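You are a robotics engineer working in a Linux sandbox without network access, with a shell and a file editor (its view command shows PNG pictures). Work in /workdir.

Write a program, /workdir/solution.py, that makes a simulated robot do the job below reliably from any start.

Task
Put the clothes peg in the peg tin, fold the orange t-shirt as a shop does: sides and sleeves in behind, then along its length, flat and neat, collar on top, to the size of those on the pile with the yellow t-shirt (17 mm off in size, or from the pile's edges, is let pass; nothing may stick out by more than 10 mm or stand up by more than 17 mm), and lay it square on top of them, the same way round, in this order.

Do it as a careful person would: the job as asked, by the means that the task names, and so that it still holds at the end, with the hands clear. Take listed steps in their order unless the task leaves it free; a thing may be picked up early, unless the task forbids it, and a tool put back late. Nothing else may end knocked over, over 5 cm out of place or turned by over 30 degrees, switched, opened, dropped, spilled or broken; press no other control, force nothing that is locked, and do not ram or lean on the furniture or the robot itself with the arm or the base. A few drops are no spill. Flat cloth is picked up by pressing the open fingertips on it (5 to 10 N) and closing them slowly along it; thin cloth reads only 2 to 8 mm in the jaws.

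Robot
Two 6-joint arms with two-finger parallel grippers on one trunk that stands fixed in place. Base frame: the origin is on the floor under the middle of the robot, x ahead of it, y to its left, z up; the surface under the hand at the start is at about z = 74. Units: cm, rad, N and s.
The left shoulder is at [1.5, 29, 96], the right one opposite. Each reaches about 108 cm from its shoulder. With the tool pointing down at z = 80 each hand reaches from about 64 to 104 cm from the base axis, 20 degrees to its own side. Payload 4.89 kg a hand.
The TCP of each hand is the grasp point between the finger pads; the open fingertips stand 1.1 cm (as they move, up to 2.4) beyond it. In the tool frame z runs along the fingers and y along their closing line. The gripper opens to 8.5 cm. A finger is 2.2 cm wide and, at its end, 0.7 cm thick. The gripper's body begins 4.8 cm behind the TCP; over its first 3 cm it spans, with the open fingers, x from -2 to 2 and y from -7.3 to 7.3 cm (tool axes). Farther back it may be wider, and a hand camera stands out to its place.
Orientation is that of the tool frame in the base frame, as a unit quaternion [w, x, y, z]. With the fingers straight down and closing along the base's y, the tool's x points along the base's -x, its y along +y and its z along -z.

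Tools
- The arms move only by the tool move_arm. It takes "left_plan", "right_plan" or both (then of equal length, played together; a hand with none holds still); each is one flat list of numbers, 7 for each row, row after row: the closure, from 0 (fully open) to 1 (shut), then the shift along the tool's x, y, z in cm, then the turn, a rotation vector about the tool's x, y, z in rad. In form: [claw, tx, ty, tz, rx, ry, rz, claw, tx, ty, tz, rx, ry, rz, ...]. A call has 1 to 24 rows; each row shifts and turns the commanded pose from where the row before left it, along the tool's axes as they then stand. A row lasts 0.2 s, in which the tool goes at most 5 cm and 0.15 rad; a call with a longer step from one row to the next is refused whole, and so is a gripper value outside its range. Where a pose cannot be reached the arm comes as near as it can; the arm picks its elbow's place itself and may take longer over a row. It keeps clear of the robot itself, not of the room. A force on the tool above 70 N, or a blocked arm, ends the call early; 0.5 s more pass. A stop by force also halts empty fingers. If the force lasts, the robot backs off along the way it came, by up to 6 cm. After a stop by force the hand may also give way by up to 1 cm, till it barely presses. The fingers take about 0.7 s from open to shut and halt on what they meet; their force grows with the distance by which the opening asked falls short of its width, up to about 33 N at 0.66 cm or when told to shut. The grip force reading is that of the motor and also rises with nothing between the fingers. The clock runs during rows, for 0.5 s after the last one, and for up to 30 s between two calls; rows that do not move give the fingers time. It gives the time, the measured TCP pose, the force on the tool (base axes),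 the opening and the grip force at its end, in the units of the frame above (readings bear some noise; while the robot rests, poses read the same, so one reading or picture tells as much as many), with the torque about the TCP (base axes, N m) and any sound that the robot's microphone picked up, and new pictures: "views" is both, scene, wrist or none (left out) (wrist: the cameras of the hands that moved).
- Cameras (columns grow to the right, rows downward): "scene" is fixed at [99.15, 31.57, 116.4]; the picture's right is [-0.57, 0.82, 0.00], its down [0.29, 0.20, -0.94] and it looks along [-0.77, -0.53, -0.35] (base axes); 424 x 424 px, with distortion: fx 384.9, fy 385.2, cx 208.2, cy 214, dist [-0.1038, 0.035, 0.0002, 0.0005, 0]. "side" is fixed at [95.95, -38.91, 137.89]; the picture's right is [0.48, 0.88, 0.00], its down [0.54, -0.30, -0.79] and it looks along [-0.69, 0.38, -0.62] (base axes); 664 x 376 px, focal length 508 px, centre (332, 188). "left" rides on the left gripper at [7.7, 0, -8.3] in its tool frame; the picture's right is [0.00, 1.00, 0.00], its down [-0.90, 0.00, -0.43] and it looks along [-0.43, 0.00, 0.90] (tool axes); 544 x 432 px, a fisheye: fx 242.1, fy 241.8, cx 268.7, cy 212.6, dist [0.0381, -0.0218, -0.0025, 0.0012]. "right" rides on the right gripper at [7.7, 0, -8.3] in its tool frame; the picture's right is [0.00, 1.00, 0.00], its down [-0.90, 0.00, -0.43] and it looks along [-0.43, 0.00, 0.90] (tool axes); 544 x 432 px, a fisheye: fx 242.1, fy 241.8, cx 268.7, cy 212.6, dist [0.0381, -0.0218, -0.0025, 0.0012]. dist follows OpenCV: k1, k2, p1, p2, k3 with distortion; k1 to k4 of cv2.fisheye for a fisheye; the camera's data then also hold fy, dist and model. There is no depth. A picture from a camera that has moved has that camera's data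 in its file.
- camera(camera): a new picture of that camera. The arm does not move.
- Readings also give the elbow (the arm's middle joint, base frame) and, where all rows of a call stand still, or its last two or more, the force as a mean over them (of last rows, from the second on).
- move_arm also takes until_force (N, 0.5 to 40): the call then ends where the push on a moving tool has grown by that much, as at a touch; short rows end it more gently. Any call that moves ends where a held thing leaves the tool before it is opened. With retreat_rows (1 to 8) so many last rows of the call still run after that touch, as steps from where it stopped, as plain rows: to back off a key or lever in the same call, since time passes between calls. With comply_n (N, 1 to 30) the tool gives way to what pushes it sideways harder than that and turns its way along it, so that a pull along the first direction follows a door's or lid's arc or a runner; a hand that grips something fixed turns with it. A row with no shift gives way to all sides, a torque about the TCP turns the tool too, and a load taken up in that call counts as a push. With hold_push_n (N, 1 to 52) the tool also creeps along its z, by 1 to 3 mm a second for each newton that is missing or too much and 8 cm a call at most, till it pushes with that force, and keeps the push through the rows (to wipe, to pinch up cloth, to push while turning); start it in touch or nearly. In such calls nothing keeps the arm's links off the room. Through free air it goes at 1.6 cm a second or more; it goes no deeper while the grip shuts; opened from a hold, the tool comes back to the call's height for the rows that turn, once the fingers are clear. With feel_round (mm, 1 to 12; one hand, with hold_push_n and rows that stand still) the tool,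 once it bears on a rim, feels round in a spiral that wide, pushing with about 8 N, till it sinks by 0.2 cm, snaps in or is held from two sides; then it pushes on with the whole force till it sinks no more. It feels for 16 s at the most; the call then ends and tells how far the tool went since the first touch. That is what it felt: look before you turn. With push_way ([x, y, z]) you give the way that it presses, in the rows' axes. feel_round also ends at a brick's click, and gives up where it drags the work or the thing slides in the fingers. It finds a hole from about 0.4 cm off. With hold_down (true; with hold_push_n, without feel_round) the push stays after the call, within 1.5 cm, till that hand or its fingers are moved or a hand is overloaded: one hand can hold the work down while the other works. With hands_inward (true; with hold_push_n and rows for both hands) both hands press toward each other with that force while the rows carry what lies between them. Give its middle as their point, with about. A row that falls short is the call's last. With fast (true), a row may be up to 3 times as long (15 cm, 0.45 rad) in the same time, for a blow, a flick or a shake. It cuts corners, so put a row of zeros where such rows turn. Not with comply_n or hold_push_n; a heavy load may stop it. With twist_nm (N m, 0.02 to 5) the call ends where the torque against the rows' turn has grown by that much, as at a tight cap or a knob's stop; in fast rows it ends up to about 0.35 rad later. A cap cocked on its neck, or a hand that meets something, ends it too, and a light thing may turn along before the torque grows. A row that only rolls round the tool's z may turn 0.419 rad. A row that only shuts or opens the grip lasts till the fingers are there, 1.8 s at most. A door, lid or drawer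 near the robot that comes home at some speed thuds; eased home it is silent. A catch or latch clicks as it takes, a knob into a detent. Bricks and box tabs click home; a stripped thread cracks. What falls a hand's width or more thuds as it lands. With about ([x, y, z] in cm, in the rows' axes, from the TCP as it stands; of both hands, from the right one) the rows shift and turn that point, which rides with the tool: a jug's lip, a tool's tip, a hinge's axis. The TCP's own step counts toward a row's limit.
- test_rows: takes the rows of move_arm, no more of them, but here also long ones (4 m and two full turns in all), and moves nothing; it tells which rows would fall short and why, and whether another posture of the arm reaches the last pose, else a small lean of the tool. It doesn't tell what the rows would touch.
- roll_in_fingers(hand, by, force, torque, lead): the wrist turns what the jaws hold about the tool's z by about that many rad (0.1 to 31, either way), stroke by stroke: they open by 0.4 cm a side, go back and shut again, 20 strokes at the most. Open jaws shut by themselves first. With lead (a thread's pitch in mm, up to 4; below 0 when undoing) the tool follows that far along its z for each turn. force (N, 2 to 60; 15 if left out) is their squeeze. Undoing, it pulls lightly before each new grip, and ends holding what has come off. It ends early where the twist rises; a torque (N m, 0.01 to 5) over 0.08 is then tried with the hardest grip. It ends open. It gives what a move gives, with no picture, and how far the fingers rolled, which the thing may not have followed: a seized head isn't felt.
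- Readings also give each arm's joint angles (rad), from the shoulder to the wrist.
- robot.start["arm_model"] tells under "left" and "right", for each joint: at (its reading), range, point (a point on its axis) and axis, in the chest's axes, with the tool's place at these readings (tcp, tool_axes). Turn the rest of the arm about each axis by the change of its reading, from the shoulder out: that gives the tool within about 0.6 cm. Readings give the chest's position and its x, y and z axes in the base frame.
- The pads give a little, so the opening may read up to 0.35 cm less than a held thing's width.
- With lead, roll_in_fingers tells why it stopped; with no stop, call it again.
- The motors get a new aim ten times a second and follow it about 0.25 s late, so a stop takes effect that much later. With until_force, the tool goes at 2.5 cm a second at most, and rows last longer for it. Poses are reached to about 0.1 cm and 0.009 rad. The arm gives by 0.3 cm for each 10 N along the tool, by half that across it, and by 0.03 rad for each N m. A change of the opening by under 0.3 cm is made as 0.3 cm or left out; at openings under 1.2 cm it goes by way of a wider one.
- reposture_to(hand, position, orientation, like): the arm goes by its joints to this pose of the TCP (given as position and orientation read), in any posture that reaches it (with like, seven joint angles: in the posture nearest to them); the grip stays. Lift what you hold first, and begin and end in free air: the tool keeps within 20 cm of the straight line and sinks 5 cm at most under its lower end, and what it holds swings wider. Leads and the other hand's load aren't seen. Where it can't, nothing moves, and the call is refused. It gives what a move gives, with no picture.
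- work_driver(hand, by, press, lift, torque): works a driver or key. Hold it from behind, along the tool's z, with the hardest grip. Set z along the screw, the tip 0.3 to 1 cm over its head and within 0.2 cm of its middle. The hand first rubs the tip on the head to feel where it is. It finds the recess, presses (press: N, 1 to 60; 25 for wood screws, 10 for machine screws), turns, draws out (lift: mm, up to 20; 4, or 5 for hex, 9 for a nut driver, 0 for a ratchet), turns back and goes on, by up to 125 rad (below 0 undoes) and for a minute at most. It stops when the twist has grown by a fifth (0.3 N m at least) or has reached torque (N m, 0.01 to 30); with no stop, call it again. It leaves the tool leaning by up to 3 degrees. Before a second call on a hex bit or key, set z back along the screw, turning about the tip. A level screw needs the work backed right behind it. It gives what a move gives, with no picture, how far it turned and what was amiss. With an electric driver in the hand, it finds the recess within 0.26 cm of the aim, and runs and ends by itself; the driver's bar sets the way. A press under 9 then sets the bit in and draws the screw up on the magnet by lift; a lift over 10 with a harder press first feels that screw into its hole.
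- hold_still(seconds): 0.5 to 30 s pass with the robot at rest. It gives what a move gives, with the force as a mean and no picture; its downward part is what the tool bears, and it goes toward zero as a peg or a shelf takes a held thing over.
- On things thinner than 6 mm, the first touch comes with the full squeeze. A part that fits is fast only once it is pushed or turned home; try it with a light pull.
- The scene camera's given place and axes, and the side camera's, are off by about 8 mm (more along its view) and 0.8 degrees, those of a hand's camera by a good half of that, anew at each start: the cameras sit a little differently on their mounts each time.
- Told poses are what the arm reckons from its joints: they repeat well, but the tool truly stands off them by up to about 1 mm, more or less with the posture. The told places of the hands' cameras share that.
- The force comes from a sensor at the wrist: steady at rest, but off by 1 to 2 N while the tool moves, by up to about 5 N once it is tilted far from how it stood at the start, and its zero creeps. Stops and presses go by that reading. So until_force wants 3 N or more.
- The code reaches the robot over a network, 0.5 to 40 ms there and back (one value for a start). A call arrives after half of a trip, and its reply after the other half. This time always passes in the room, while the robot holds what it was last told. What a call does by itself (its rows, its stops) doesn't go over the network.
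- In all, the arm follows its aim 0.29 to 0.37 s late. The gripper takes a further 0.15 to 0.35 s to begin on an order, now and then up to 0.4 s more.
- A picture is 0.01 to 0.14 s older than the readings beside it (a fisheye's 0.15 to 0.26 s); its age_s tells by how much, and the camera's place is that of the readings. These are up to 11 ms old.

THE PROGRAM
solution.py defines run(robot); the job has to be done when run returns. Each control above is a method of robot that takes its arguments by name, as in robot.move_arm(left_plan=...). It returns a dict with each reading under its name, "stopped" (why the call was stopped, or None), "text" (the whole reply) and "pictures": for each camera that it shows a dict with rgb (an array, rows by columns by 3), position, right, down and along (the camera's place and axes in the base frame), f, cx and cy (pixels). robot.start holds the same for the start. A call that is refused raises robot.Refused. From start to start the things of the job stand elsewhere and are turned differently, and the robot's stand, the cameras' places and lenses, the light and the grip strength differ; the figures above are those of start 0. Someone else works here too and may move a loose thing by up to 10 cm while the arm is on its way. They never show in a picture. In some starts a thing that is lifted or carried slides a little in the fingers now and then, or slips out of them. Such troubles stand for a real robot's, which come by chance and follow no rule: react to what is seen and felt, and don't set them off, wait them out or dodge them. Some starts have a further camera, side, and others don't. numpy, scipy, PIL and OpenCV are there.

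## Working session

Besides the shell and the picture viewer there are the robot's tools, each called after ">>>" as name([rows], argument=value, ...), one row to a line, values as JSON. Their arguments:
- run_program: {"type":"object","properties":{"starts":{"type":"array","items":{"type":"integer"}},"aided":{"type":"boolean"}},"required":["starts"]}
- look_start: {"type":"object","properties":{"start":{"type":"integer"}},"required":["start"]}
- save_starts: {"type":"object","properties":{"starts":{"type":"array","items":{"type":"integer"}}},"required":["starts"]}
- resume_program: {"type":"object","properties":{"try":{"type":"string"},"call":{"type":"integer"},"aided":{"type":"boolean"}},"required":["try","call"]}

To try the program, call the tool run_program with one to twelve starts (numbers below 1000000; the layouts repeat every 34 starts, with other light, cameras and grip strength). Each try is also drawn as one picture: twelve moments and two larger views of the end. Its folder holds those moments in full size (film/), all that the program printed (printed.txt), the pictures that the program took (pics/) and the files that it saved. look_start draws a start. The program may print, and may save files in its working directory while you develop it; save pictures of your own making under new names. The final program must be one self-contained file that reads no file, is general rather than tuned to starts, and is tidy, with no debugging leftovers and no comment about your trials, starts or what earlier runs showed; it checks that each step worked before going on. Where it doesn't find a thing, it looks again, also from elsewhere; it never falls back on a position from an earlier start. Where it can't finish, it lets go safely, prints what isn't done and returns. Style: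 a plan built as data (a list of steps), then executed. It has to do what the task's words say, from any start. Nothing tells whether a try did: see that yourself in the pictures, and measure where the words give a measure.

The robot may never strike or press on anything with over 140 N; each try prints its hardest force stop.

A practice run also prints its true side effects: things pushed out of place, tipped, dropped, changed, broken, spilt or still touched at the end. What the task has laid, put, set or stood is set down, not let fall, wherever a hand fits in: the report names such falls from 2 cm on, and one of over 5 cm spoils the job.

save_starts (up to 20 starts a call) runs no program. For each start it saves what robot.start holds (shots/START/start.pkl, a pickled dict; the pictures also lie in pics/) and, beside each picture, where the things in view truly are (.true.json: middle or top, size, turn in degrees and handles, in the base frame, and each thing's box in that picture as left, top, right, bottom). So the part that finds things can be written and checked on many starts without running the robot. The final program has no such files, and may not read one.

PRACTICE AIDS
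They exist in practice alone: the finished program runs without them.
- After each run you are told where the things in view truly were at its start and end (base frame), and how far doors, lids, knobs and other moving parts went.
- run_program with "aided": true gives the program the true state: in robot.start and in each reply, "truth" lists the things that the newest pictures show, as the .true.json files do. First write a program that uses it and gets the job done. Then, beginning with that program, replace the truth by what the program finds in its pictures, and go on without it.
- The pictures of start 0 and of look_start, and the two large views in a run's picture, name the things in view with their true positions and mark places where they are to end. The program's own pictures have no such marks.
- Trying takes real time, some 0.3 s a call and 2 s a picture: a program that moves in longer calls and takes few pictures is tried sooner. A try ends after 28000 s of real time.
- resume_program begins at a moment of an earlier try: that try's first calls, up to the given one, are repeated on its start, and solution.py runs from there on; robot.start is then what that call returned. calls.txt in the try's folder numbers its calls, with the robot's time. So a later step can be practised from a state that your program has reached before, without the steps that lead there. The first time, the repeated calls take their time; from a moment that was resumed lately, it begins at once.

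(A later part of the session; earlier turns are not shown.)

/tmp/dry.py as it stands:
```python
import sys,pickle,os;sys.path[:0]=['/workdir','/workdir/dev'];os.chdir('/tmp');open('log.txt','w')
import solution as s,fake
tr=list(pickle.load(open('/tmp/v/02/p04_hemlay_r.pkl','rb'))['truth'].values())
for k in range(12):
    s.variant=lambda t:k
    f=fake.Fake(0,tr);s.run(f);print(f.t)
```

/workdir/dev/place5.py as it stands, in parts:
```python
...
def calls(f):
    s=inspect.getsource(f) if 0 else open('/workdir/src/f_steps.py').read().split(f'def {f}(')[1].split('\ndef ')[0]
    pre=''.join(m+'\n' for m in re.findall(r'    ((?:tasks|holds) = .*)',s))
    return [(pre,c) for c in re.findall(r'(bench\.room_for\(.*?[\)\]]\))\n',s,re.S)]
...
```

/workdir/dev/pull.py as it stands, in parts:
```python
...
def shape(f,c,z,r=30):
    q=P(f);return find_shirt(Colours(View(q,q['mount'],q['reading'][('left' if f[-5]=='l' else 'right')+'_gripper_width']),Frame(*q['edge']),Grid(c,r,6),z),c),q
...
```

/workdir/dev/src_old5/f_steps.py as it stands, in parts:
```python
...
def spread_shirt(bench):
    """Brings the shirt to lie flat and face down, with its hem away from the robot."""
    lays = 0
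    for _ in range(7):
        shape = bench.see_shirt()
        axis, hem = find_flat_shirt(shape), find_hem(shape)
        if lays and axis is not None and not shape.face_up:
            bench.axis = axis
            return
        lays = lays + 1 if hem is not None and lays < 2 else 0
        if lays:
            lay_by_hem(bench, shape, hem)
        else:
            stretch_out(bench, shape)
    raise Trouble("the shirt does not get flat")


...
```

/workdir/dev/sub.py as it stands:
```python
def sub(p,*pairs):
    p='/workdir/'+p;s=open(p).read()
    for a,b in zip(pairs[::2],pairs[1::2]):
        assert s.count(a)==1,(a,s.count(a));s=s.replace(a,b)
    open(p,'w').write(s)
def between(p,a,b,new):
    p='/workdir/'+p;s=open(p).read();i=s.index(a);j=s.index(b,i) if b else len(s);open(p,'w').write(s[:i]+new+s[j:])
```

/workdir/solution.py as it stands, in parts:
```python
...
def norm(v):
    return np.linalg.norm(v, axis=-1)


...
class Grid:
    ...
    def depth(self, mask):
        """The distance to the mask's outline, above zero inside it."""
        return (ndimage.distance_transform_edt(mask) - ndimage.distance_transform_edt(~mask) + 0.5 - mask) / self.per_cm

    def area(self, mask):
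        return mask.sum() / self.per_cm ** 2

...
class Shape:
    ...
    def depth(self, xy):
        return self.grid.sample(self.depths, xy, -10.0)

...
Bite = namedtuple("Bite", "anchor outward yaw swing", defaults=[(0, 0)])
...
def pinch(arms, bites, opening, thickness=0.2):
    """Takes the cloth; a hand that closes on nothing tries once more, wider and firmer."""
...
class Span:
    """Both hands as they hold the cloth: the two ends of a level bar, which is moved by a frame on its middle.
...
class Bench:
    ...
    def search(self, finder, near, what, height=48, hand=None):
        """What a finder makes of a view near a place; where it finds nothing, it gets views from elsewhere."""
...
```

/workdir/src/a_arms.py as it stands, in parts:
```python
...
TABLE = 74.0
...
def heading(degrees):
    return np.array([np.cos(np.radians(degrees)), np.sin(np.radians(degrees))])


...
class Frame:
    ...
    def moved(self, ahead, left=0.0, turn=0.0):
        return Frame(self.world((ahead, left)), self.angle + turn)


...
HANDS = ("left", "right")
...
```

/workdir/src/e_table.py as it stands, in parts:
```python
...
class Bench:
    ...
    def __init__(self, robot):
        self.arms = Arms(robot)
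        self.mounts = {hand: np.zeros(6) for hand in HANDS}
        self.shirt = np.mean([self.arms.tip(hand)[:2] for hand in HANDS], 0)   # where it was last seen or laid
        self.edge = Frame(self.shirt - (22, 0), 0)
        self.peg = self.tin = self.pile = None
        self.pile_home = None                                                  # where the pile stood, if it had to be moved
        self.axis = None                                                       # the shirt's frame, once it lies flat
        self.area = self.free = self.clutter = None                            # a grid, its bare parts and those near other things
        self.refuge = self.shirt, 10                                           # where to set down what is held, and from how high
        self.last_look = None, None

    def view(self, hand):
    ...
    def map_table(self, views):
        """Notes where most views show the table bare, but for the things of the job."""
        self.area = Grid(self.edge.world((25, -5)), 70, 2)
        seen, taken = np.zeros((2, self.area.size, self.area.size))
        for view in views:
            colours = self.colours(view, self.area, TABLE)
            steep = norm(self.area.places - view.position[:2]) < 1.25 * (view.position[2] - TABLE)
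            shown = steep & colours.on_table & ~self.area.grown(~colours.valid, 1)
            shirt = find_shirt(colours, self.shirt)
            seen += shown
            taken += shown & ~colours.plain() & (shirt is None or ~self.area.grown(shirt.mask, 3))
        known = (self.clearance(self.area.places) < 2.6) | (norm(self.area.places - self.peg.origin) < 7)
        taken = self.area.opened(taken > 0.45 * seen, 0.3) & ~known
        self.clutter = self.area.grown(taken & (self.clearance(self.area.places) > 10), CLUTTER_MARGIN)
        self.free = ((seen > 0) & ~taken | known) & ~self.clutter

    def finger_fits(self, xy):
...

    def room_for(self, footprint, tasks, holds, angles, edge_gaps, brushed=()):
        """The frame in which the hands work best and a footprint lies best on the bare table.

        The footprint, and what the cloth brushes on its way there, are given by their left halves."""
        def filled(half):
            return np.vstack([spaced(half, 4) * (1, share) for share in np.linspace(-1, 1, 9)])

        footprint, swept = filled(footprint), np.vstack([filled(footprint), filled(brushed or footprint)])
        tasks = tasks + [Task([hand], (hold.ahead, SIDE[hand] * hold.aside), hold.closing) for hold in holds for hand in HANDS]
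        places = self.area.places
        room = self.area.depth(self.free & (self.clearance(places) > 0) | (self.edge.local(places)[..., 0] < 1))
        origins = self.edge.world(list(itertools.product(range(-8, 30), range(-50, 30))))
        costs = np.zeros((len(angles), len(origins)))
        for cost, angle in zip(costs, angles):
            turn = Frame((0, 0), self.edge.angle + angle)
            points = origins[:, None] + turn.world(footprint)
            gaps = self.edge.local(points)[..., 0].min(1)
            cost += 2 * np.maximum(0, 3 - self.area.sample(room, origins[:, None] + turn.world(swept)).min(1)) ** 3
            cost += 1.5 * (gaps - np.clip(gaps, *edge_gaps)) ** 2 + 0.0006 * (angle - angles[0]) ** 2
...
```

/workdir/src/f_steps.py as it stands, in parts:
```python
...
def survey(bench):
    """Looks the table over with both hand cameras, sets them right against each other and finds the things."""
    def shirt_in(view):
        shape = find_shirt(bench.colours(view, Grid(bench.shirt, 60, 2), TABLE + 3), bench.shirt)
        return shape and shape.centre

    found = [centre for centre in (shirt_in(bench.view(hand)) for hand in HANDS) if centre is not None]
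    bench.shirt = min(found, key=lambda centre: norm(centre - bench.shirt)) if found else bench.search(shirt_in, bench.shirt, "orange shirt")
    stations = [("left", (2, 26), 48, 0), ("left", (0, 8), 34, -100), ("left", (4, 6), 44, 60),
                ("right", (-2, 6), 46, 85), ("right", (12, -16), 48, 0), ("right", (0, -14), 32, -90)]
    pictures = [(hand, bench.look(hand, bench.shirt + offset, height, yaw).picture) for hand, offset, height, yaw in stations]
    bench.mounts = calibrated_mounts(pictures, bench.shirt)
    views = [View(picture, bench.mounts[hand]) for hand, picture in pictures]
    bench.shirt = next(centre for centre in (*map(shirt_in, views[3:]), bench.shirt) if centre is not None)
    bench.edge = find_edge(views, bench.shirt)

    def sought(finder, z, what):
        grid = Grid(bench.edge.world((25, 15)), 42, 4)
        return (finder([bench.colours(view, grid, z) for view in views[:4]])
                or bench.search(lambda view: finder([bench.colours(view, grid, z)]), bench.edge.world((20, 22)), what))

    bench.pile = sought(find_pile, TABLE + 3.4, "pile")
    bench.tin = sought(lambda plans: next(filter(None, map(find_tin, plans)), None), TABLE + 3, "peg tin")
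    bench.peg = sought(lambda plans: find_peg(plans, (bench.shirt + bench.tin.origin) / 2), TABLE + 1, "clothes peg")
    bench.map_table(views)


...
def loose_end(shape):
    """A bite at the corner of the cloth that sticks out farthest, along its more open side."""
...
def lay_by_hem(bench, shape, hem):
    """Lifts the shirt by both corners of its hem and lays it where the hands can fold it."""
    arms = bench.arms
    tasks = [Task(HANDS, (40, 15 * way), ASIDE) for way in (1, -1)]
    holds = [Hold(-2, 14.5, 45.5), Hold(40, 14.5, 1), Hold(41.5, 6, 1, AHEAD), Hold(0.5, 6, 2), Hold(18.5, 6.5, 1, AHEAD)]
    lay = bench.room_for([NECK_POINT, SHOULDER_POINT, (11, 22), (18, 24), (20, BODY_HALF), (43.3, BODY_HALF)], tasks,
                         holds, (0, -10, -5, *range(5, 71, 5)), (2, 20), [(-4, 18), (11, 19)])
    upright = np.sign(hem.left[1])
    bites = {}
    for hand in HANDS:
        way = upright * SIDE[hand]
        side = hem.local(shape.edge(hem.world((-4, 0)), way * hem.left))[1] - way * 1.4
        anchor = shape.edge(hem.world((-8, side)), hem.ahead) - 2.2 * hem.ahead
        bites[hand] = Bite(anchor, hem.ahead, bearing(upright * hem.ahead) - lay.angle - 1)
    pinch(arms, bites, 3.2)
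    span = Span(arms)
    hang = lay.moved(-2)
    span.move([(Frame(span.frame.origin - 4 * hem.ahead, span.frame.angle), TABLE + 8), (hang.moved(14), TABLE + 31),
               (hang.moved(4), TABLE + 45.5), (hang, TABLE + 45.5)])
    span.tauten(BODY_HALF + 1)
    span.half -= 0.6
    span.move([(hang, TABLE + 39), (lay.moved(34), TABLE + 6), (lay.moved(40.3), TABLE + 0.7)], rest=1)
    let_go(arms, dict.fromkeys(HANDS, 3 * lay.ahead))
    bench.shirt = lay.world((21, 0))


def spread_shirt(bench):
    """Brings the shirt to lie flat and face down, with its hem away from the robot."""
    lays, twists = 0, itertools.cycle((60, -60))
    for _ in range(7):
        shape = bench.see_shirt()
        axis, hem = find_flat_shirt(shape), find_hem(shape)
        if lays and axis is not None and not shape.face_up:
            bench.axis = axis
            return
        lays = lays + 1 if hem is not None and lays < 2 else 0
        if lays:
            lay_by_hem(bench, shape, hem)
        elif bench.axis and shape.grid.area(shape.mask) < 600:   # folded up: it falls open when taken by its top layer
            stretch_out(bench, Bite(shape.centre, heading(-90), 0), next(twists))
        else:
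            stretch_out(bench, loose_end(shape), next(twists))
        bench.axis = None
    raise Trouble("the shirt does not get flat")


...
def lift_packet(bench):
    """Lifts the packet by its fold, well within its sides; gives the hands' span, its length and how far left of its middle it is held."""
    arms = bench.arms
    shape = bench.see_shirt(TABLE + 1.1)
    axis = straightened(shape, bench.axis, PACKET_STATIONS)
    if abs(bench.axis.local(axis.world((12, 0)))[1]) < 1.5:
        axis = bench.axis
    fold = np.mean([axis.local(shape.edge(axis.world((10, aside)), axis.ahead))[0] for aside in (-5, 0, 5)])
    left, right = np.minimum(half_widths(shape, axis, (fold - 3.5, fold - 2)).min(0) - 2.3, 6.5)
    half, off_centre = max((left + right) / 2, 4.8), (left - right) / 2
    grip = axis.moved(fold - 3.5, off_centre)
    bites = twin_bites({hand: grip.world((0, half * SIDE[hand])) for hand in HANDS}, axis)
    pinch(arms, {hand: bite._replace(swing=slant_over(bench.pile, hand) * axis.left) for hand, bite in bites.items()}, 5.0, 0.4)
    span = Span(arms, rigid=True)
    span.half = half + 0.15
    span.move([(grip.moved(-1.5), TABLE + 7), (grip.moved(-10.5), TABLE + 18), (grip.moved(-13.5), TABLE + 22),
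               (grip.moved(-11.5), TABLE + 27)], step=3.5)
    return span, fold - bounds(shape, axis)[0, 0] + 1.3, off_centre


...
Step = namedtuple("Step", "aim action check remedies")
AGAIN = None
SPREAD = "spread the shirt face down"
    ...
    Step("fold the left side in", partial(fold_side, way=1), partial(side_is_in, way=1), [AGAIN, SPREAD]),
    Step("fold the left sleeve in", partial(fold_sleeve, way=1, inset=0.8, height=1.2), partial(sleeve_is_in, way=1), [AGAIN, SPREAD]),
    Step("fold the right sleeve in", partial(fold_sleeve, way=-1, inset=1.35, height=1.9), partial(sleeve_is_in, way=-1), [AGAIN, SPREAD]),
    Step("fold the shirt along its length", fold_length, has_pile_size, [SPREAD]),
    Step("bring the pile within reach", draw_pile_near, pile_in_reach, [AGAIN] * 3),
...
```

View /workdir/dev/m.jpg

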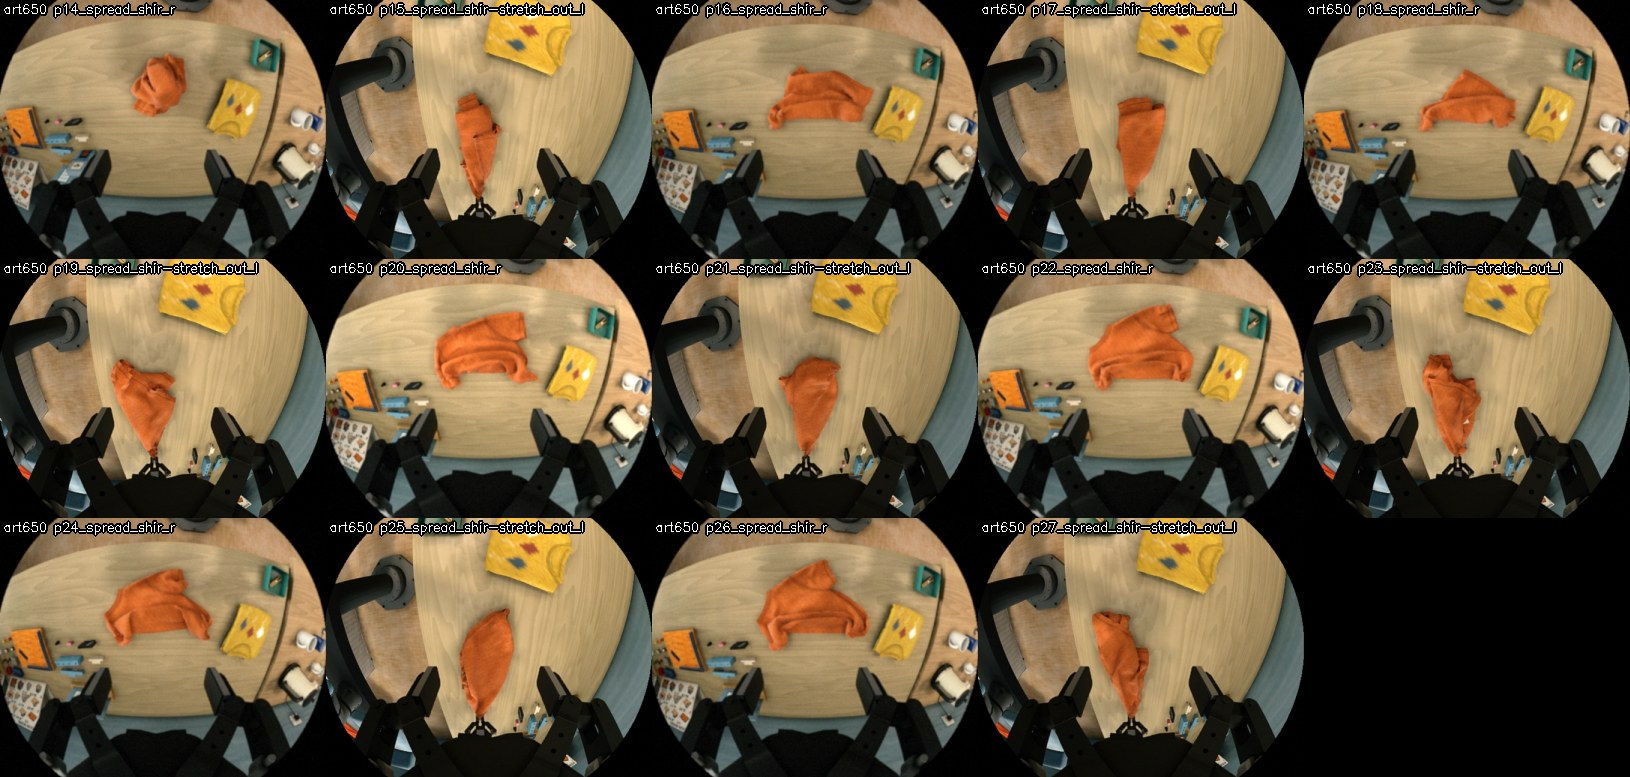

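```bash
cd /workdir && python - <<'E'
exec(open('/workdir/dev/sub.py').read())
sub('src/e_table.py','''        self.free = ((seen > 0) & ~taken | known) & ~self.clutter
''','''        self.free = (seen > 0) & ~taken | known
''','''    def room_for(self, footprint, tasks, holds, angles, edge_gaps, brushed=()):
        """The frame in which the hands work best and a footprint lies best on the bare table.
''','''    def room_for(self, footprint, tasks, holds, angles, edge_gaps, brushed=(), shunned=np.False_):
        """The frame in which the hands work best and a footprint lies best on the bare table, off its shunned parts.
''','self.area.depth(self.free & (self.clearance','self.area.depth(self.free & ~shunned & (self.clearance',
'''        self.last_look = None, None
''','''        self.twists = [60, -60, 60, -60]                                       # one for each attempt left to stretch the shirt out
        self.last_look = None, None
''')
sub('src/f_steps.py','(2, 20), [(-4, 18), (11, 19)])','(2, 20), [(-4, 18), (11, 19)], bench.clutter)',
'hem.ahead) - 2.2 * hem.ahead','hem.ahead) - 3.4 * hem.ahead   # deep enough for both layers',
'    pinch(arms, bites, 3.2)\n    span = Span(arms)\n    hang','    pinch(arms, bites, 4.6)\n    span = Span(arms)\n    hang',
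'[(hang, TABLE + 39), (lay.moved(34), TABLE + 6), (lay.moved(40.3), TABLE + 0.7)]','[(hang, TABLE + 37.8), (lay.moved(32.8), TABLE + 6), (lay.moved(39.1), TABLE + 0.7)]',
'dict.fromkeys(HANDS, 3 * lay.ahead)','dict.fromkeys(HANDS, 4.2 * lay.ahead)',
'    lays, twists = 0, itertools.cycle((60, -60))\n    for _ in range(7):','    lays = 0\n    for _ in range(8):',
'''        elif bench.axis and shape.grid''','''        elif not bench.twists:
            break
        elif bench.axis and shape.grid''',
'Bite(shape.centre, heading(-90), 0), next(twists))','Bite(shape.centre, heading(-90), 0), bench.twists.pop(0))',
'loose_end(shape), next(twists))','loose_end(shape), bench.twists.pop(0))')
E
python dev/dry.py 2>&1 | cut -c1-110 | sed -n '12,26p'; cat src/*.py > solution.py; python -m py_compile solution.py; awk 'length>135{print FILENAME": "FNR": "length}' src/*.py; python -m pyflakes solution.py 2>&1 | head; sed -n '/def set_down/,/^# A step/p' solution.py | head -3; sed -n 140,289p src/a_arms.py
```

```text
Trouble: the peg is not in the jaws

stretch_out ok None 70.9 1.0
stretch_out ok None 114.2 1.1
lay_by_hem ok None 142.8 2.6
spread_shirt ok None 175.9 4.8
fold_side ok None 189.4 0.0
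fold_side ok None 205.3 0.0
fold_sleeve ok None 222.9 0.1
fold_sleeve ok None 240.3 0.1
folded_in ok True 243.0 0.0
fold_length ok None 258.9 1.1
has_pile_size ok True 263.7 0.0
lay_on_pile ok None 286.8 1.5
on_pile_within ok False 292.4 0.0
src/f_steps.py: 12: 141
src/f_steps.py: 392: 139
src/f_steps.py: 517: 139
python3.13: No module named pyflakes
def set_down(bench):
    """Lays whatever the hands hold down on the table, and opens them."""
    arms, (place, height) = bench.arms, bench.refuge

def posture(hand, tip, axes):
    """How the arm stands at a pose, or at each of an array of poses."""
    def between(a, b, shares):
        return [a + share * (b - a) for share in shares]

    wrist = tip - (HAND_LENGTH + FINGER_TIP) * axes[..., 2]
    spoke = wrist - SHOULDER[hand]
    pan = np.arctan2(spoke[..., 1], spoke[..., 0]) + SIDE[hand] * np.arcsin(np.minimum(1, WRIST_OFFSET / norm(spoke[..., :2])))
    out = np.stack([np.cos(pan), np.sin(pan), 0 * pan], -1)
    inward = SIDE[hand] * np.cross(out, UP)
    link = unit(SIDE[hand] * np.cross(inward, axes[..., 2]))
    inner = wrist - WRIST_LINK * link
    forearm_end = inner - WRIST_OFFSET * inward
    chord = forearm_end - SHOULDER[hand]
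    foot = np.minimum((UPPER_ARM ** 2 - FOREARM ** 2) / norm(chord) + norm(chord), 2 * UPPER_ARM)[..., None] / 2
    elbow = SHOULDER[hand] + foot * unit(chord) + np.sqrt(UPPER_ARM ** 2 - foot ** 2) * SIDE[hand] * np.cross(inward, unit(chord))
    balls = [tip + axes @ CAMERA, *between(tip, wrist, (0.11, 0.3, 0.45, 0.64, 0.83)), *between(wrist, inner, (0, 0.5, 1)),
             *between(inner, forearm_end, (0.5, 1)), *between(forearm_end, elbow, (0.2, 0.4, 0.6, 0.8, 1)),
             *between(elbow + WRIST_OFFSET * inward, SHOULDER[hand] + WRIST_OFFSET * inward, np.linspace(0, 1, 6))]
    roll = np.arctan2(-(link * axes[..., 1]).sum(-1), -(link * axes[..., 0]).sum(-1))
    room = np.min([norm((wrist - shoulder)[..., :2]) for shoulder in SHOULDER.values()], 0)
    return Posture(UPPER_ARM + FOREARM - norm(chord), np.degrees(roll), room, np.stack(balls, -2))


def gap(first, second):
    """The clear distance between two arms, given by their balls."""
    return (norm(first[..., :, None, :] - second[..., None, :, :]) - BALL_RADII[:, None] - BALL_RADII).min((-1, -2))


def strain(hand, xy, closing=None):
    """About how many tens of degrees the hand has to lean to work at places; to pinch it leans only across its closing line."""
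    spokes = xy - SHOULDER[hand][:2]
    gain = 6.0 if closing is None else 1.0 + 3.3 * np.abs(spokes @ across(closing)) / norm(spokes)
    cramp = np.maximum(0, 42 - norm(spokes)) / 6 + np.maximum(0, 40 - norm(xy - SHOULDER[OTHER[hand]][:2])) / 4
    return np.maximum(0, norm(spokes) - 88) / gain + cramp


def reachable(hand, tip, axes, stiff=None, give=3):
    """The pose with the tool leaned as little as it takes to keep the arm from stretching or cramping.

    It is loath to lean along a stiff direction. Where no lean will do, the tip stays short by up to give."""
    outward = outward_of(hand, tip)
    if stiff is None:
        tried = leaned(axes, sorted(range(74, -75, -2), key=abs), outward)
    else:
        tried = swung(axes, SWINGS[np.argsort(norm(SWINGS) ** 2 + 12 * (SWINGS @ stiff) ** 2)])
    for short in range(give + 1):
        place = tip - at(short * outward, 0)
        arm = posture(hand, place, tried)
        fine = tried[(arm.spare >= 1.8) & (arm.room >= 33)]
        if len(fine):
            return place + UP * norm(fine[0][:2, 2]), fine[0]
    raise Trouble(f"the {hand} hand does not reach {np.round(tip)}")


class Arms:
    """Moves the fingertips of one or both hands through points of the base frame."""

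    def __init__(self, robot):
        self.robot = robot
        self.reading = robot.start
        self.aim = {hand: self.measured(hand) for hand in HANDS}
        self.opening = {hand: self.width(hand) if self.width(hand) > 1.4 else 0.0 for hand in HANDS}

    def measured(self, hand):
        w, x, y, z = self.reading[hand + "_orientation"]
        axes = Rotation.from_quat([x, y, z, w]).as_matrix()
        return np.array(self.reading[hand + "_position"]) + FINGER_TIP * axes[:, 2], axes

    def tip(self, hand):
        return self.aim[hand][0]

    def axes(self, hand):
        return self.aim[hand][1]

    def width(self, hand):
        return self.reading[hand + "_gripper_width"]

    def holds(self, hand):
        return self.opening[hand] == 0 and self.width(hand) >= HELD

    def force(self, hand):
        return np.array(self.reading.get(hand + "_mean force", self.reading[hand + "_force"]))

    def move(self, paths, step=ROW_SHIFT, rest=0, **options):
        """Plays, for each hand, a list of (tip, axes, opening); what is None or left out stays as it is."""
        states = {hand: [(*self.aim[hand], self.opening[hand])] for hand in paths}
        for points in zip(*paths.values()):
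            legs = {}
            for hand, point in zip(paths, points):
                start = states[hand][-1]
                goal = [old if new is None else new for old, new in zip(start, (*point, None, None, None))]
                legs[hand] = (start, goal, Rotation.from_matrix(start[1].T @ goal[1]).as_rotvec())
            count = int(np.ceil(max(max((norm(b[0] - a[0]) + FINGER_TIP * norm(turn[:2])) / step, norm(turn) / ROW_TURN, 1)
                                    for a, b, turn in legs.values())))
            for hand, (a, b, turn) in legs.items():
                states[hand] += [(a[0] + s * (b[0] - a[0]), a[1] @ turned(s * turn), a[2] + s * (b[2] - a[2]))
                                 for s in np.arange(1, count + 1) / count]
        self.play({hand: chain + chain[-1:] * rest for hand, chain in states.items()}, **options)

    def play(self, states, patience=3, **options):
        """Sends the states after the first as rows; where a call ends early for a harmless reason, the arms go on from there."""
        done = min(ROWS_PER_CALL, *(len(chain) - 1 for chain in states.values()))
        plans = {hand + "_plan": [float(v) for a, b in zip(chain, chain[1:done + 1]) for v in self.row(a, b)]
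                 for hand, chain in states.items()}
        try:
            self.reading = self.robot.move_arm(**plans, **options)
        except self.robot.Refused as refusal:
            raise Trouble(f"a move was refused: {refusal}")
        stopped = self.reading["stopped"]
        early = re.search(r"(stopped in|out of reach).*?row (\d+)", self.reading["text"])
        if early:
            done, patience = min(done, int(early[2])), patience - 1
        for hand, chain in states.items():
            self.aim[hand], self.opening[hand] = self.measured(hand) if stopped or early else chain[done][:2], chain[done][2]
        if stopped and "until_force" in options:
            return
        nothing_lost = all(self.opening[hand] > 0 or self.holds(hand) for hand in states)
        if stopped and not ("left the tool" in stopped and nothing_lost):
            raise Trouble(f"a move ended early: {stopped}")
        if patience < 0 or any(norm(self.tip(hand) - chain[done][0]) > 5 for hand, chain in states.items()):
            raise Trouble("the arms do not get where they should")
        later = {hand: chain[done + 1:] for hand, chain in states.items()}
        if any(later.values()):
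            self.move(later, patience=patience, **options)

    @staticmethod
    def row(a, b):
        shift = (b[0] - FINGER_TIP * b[1][:, 2]) - (a[0] - FINGER_TIP * a[1][:, 2])
        closure = np.clip(1 - b[2] / FULL_OPENING, 0, 1)
        return [closure, *(a[1].T @ shift), *Rotation.from_matrix(a[1].T @ b[1]).as_rotvec()]

    def travel(self, goals, **options):
        """Takes hands through free air to (tip, axes, opening), rolling the way that their wrists allow."""
        paths = {}
        for hand, (tip, axes, *opening) in goals.items():
            here, there = self.aim[hand], (tip, axes)
            roll = posture(hand, *there).roll - posture(hand, *here).roll
            turn = wrap(yaw_of(axes) - yaw_of(here[1]))
            turn += 360 * round((roll - turn) / 360)
            middle = (here[0] + tip) / 2
            middle[2] = max(middle[2], min(max(here[0][2], tip[2]), TABLE + 17))
            slant = (here[1][:2, 2] + axes[:2, 2]) / 2
            halfway = leaned(pointing_down(yaw_of(here[1]) + turn / 2), np.degrees(np.arcsin(norm(slant))), unit(slant))
            paths[hand] = [(*reachable(hand, middle, halfway), *opening), there]
        self.move(paths, **options)

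    def picture(self, hand):
        return self.robot.camera(camera=hand)["pictures"][hand]
```

```bash
cd /workdir && python - <<'E'
exec(open('/workdir/dev/sub.py').read())
sub('src/f_steps.py','''    bench.shirt = min(found, key=lambda centre: norm(centre - bench.shirt)) if found else bench.search(shirt_in, bench.shirt, "orange shirt")
''','''    found = found or [bench.search(shirt_in, bench.shirt, "orange shirt")]
    bench.shirt = min(found, key=lambda centre: norm(centre - bench.shirt))
''','"""Lifts the packet by its fold, well within its sides; gives the hands\' span, its length and how far left of its middle it is held."""',
'"""Lifts the packet by its fold; gives the hands\' span, its length and how far left of its middle it is held."""',
'''    Step("fold the right sleeve in", partial(fold_sleeve, way=-1, inset=1.35, height=1.9), partial(sleeve_is_in, way=-1), [AGAIN, SPREAD]),''',
'''    Step("fold the right sleeve in", partial(fold_sleeve, way=-1, inset=1.35, height=1.9), partial(sleeve_is_in, way=-1),
         [AGAIN, SPREAD]),''',
'''    Step("fold the left sleeve in", partial(fold_sleeve, way=1, inset=0.8, height=1.2), partial(sleeve_is_in, way=1), [AGAIN, SPREAD]),''',
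'''    Step("fold the left sleeve in", partial(fold_sleeve, way=1, inset=0.8, height=1.2), partial(sleeve_is_in, way=1),
         [AGAIN, SPREAD]),''')
E
python dev/dry.py 2>&1 | cut -c1-110 | sed -n '1p;14,27p'; cat src/*.py > solution.py; python -m py_compile solution.py; cp solution.py dev/final_057.py; grep -n "log(\|pickle\|truth\|open(" solution.py
```

```text
survey ok None 18.2 14.5
stretch_out ok None 70.9 0.9
stretch_out ok None 114.2 0.8
lay_by_hem ok None 142.8 2.8
spread_shirt ok None 175.9 4.3
fold_side ok None 189.4 0.1
fold_side ok None 205.3 0.1
fold_sleeve ok None 222.9 0.1
fold_sleeve ok None 240.3 0.1
folded_in ok True 243.0 0.0
fold_length ok None 258.9 1.1
has_pile_size ok True 263.7 0.0
lay_on_pile ok None 286.8 1.3
on_pile_within ok False 292.4 0.0
draw_pile_near ok None 292.4 0.0
403:        grey = np.log(image.astype(np.float32).mean(2) + 8)
431:    red, green, blue = np.moveaxis(np.log(cv2.GaussianBlur(image.astype(np.float32), (0, 0), 0.7) + 6), -1, 0)
485:        grey = np.log(view.plan(grid, z)[0].astype(np.float32).mean(2) + 8)
```

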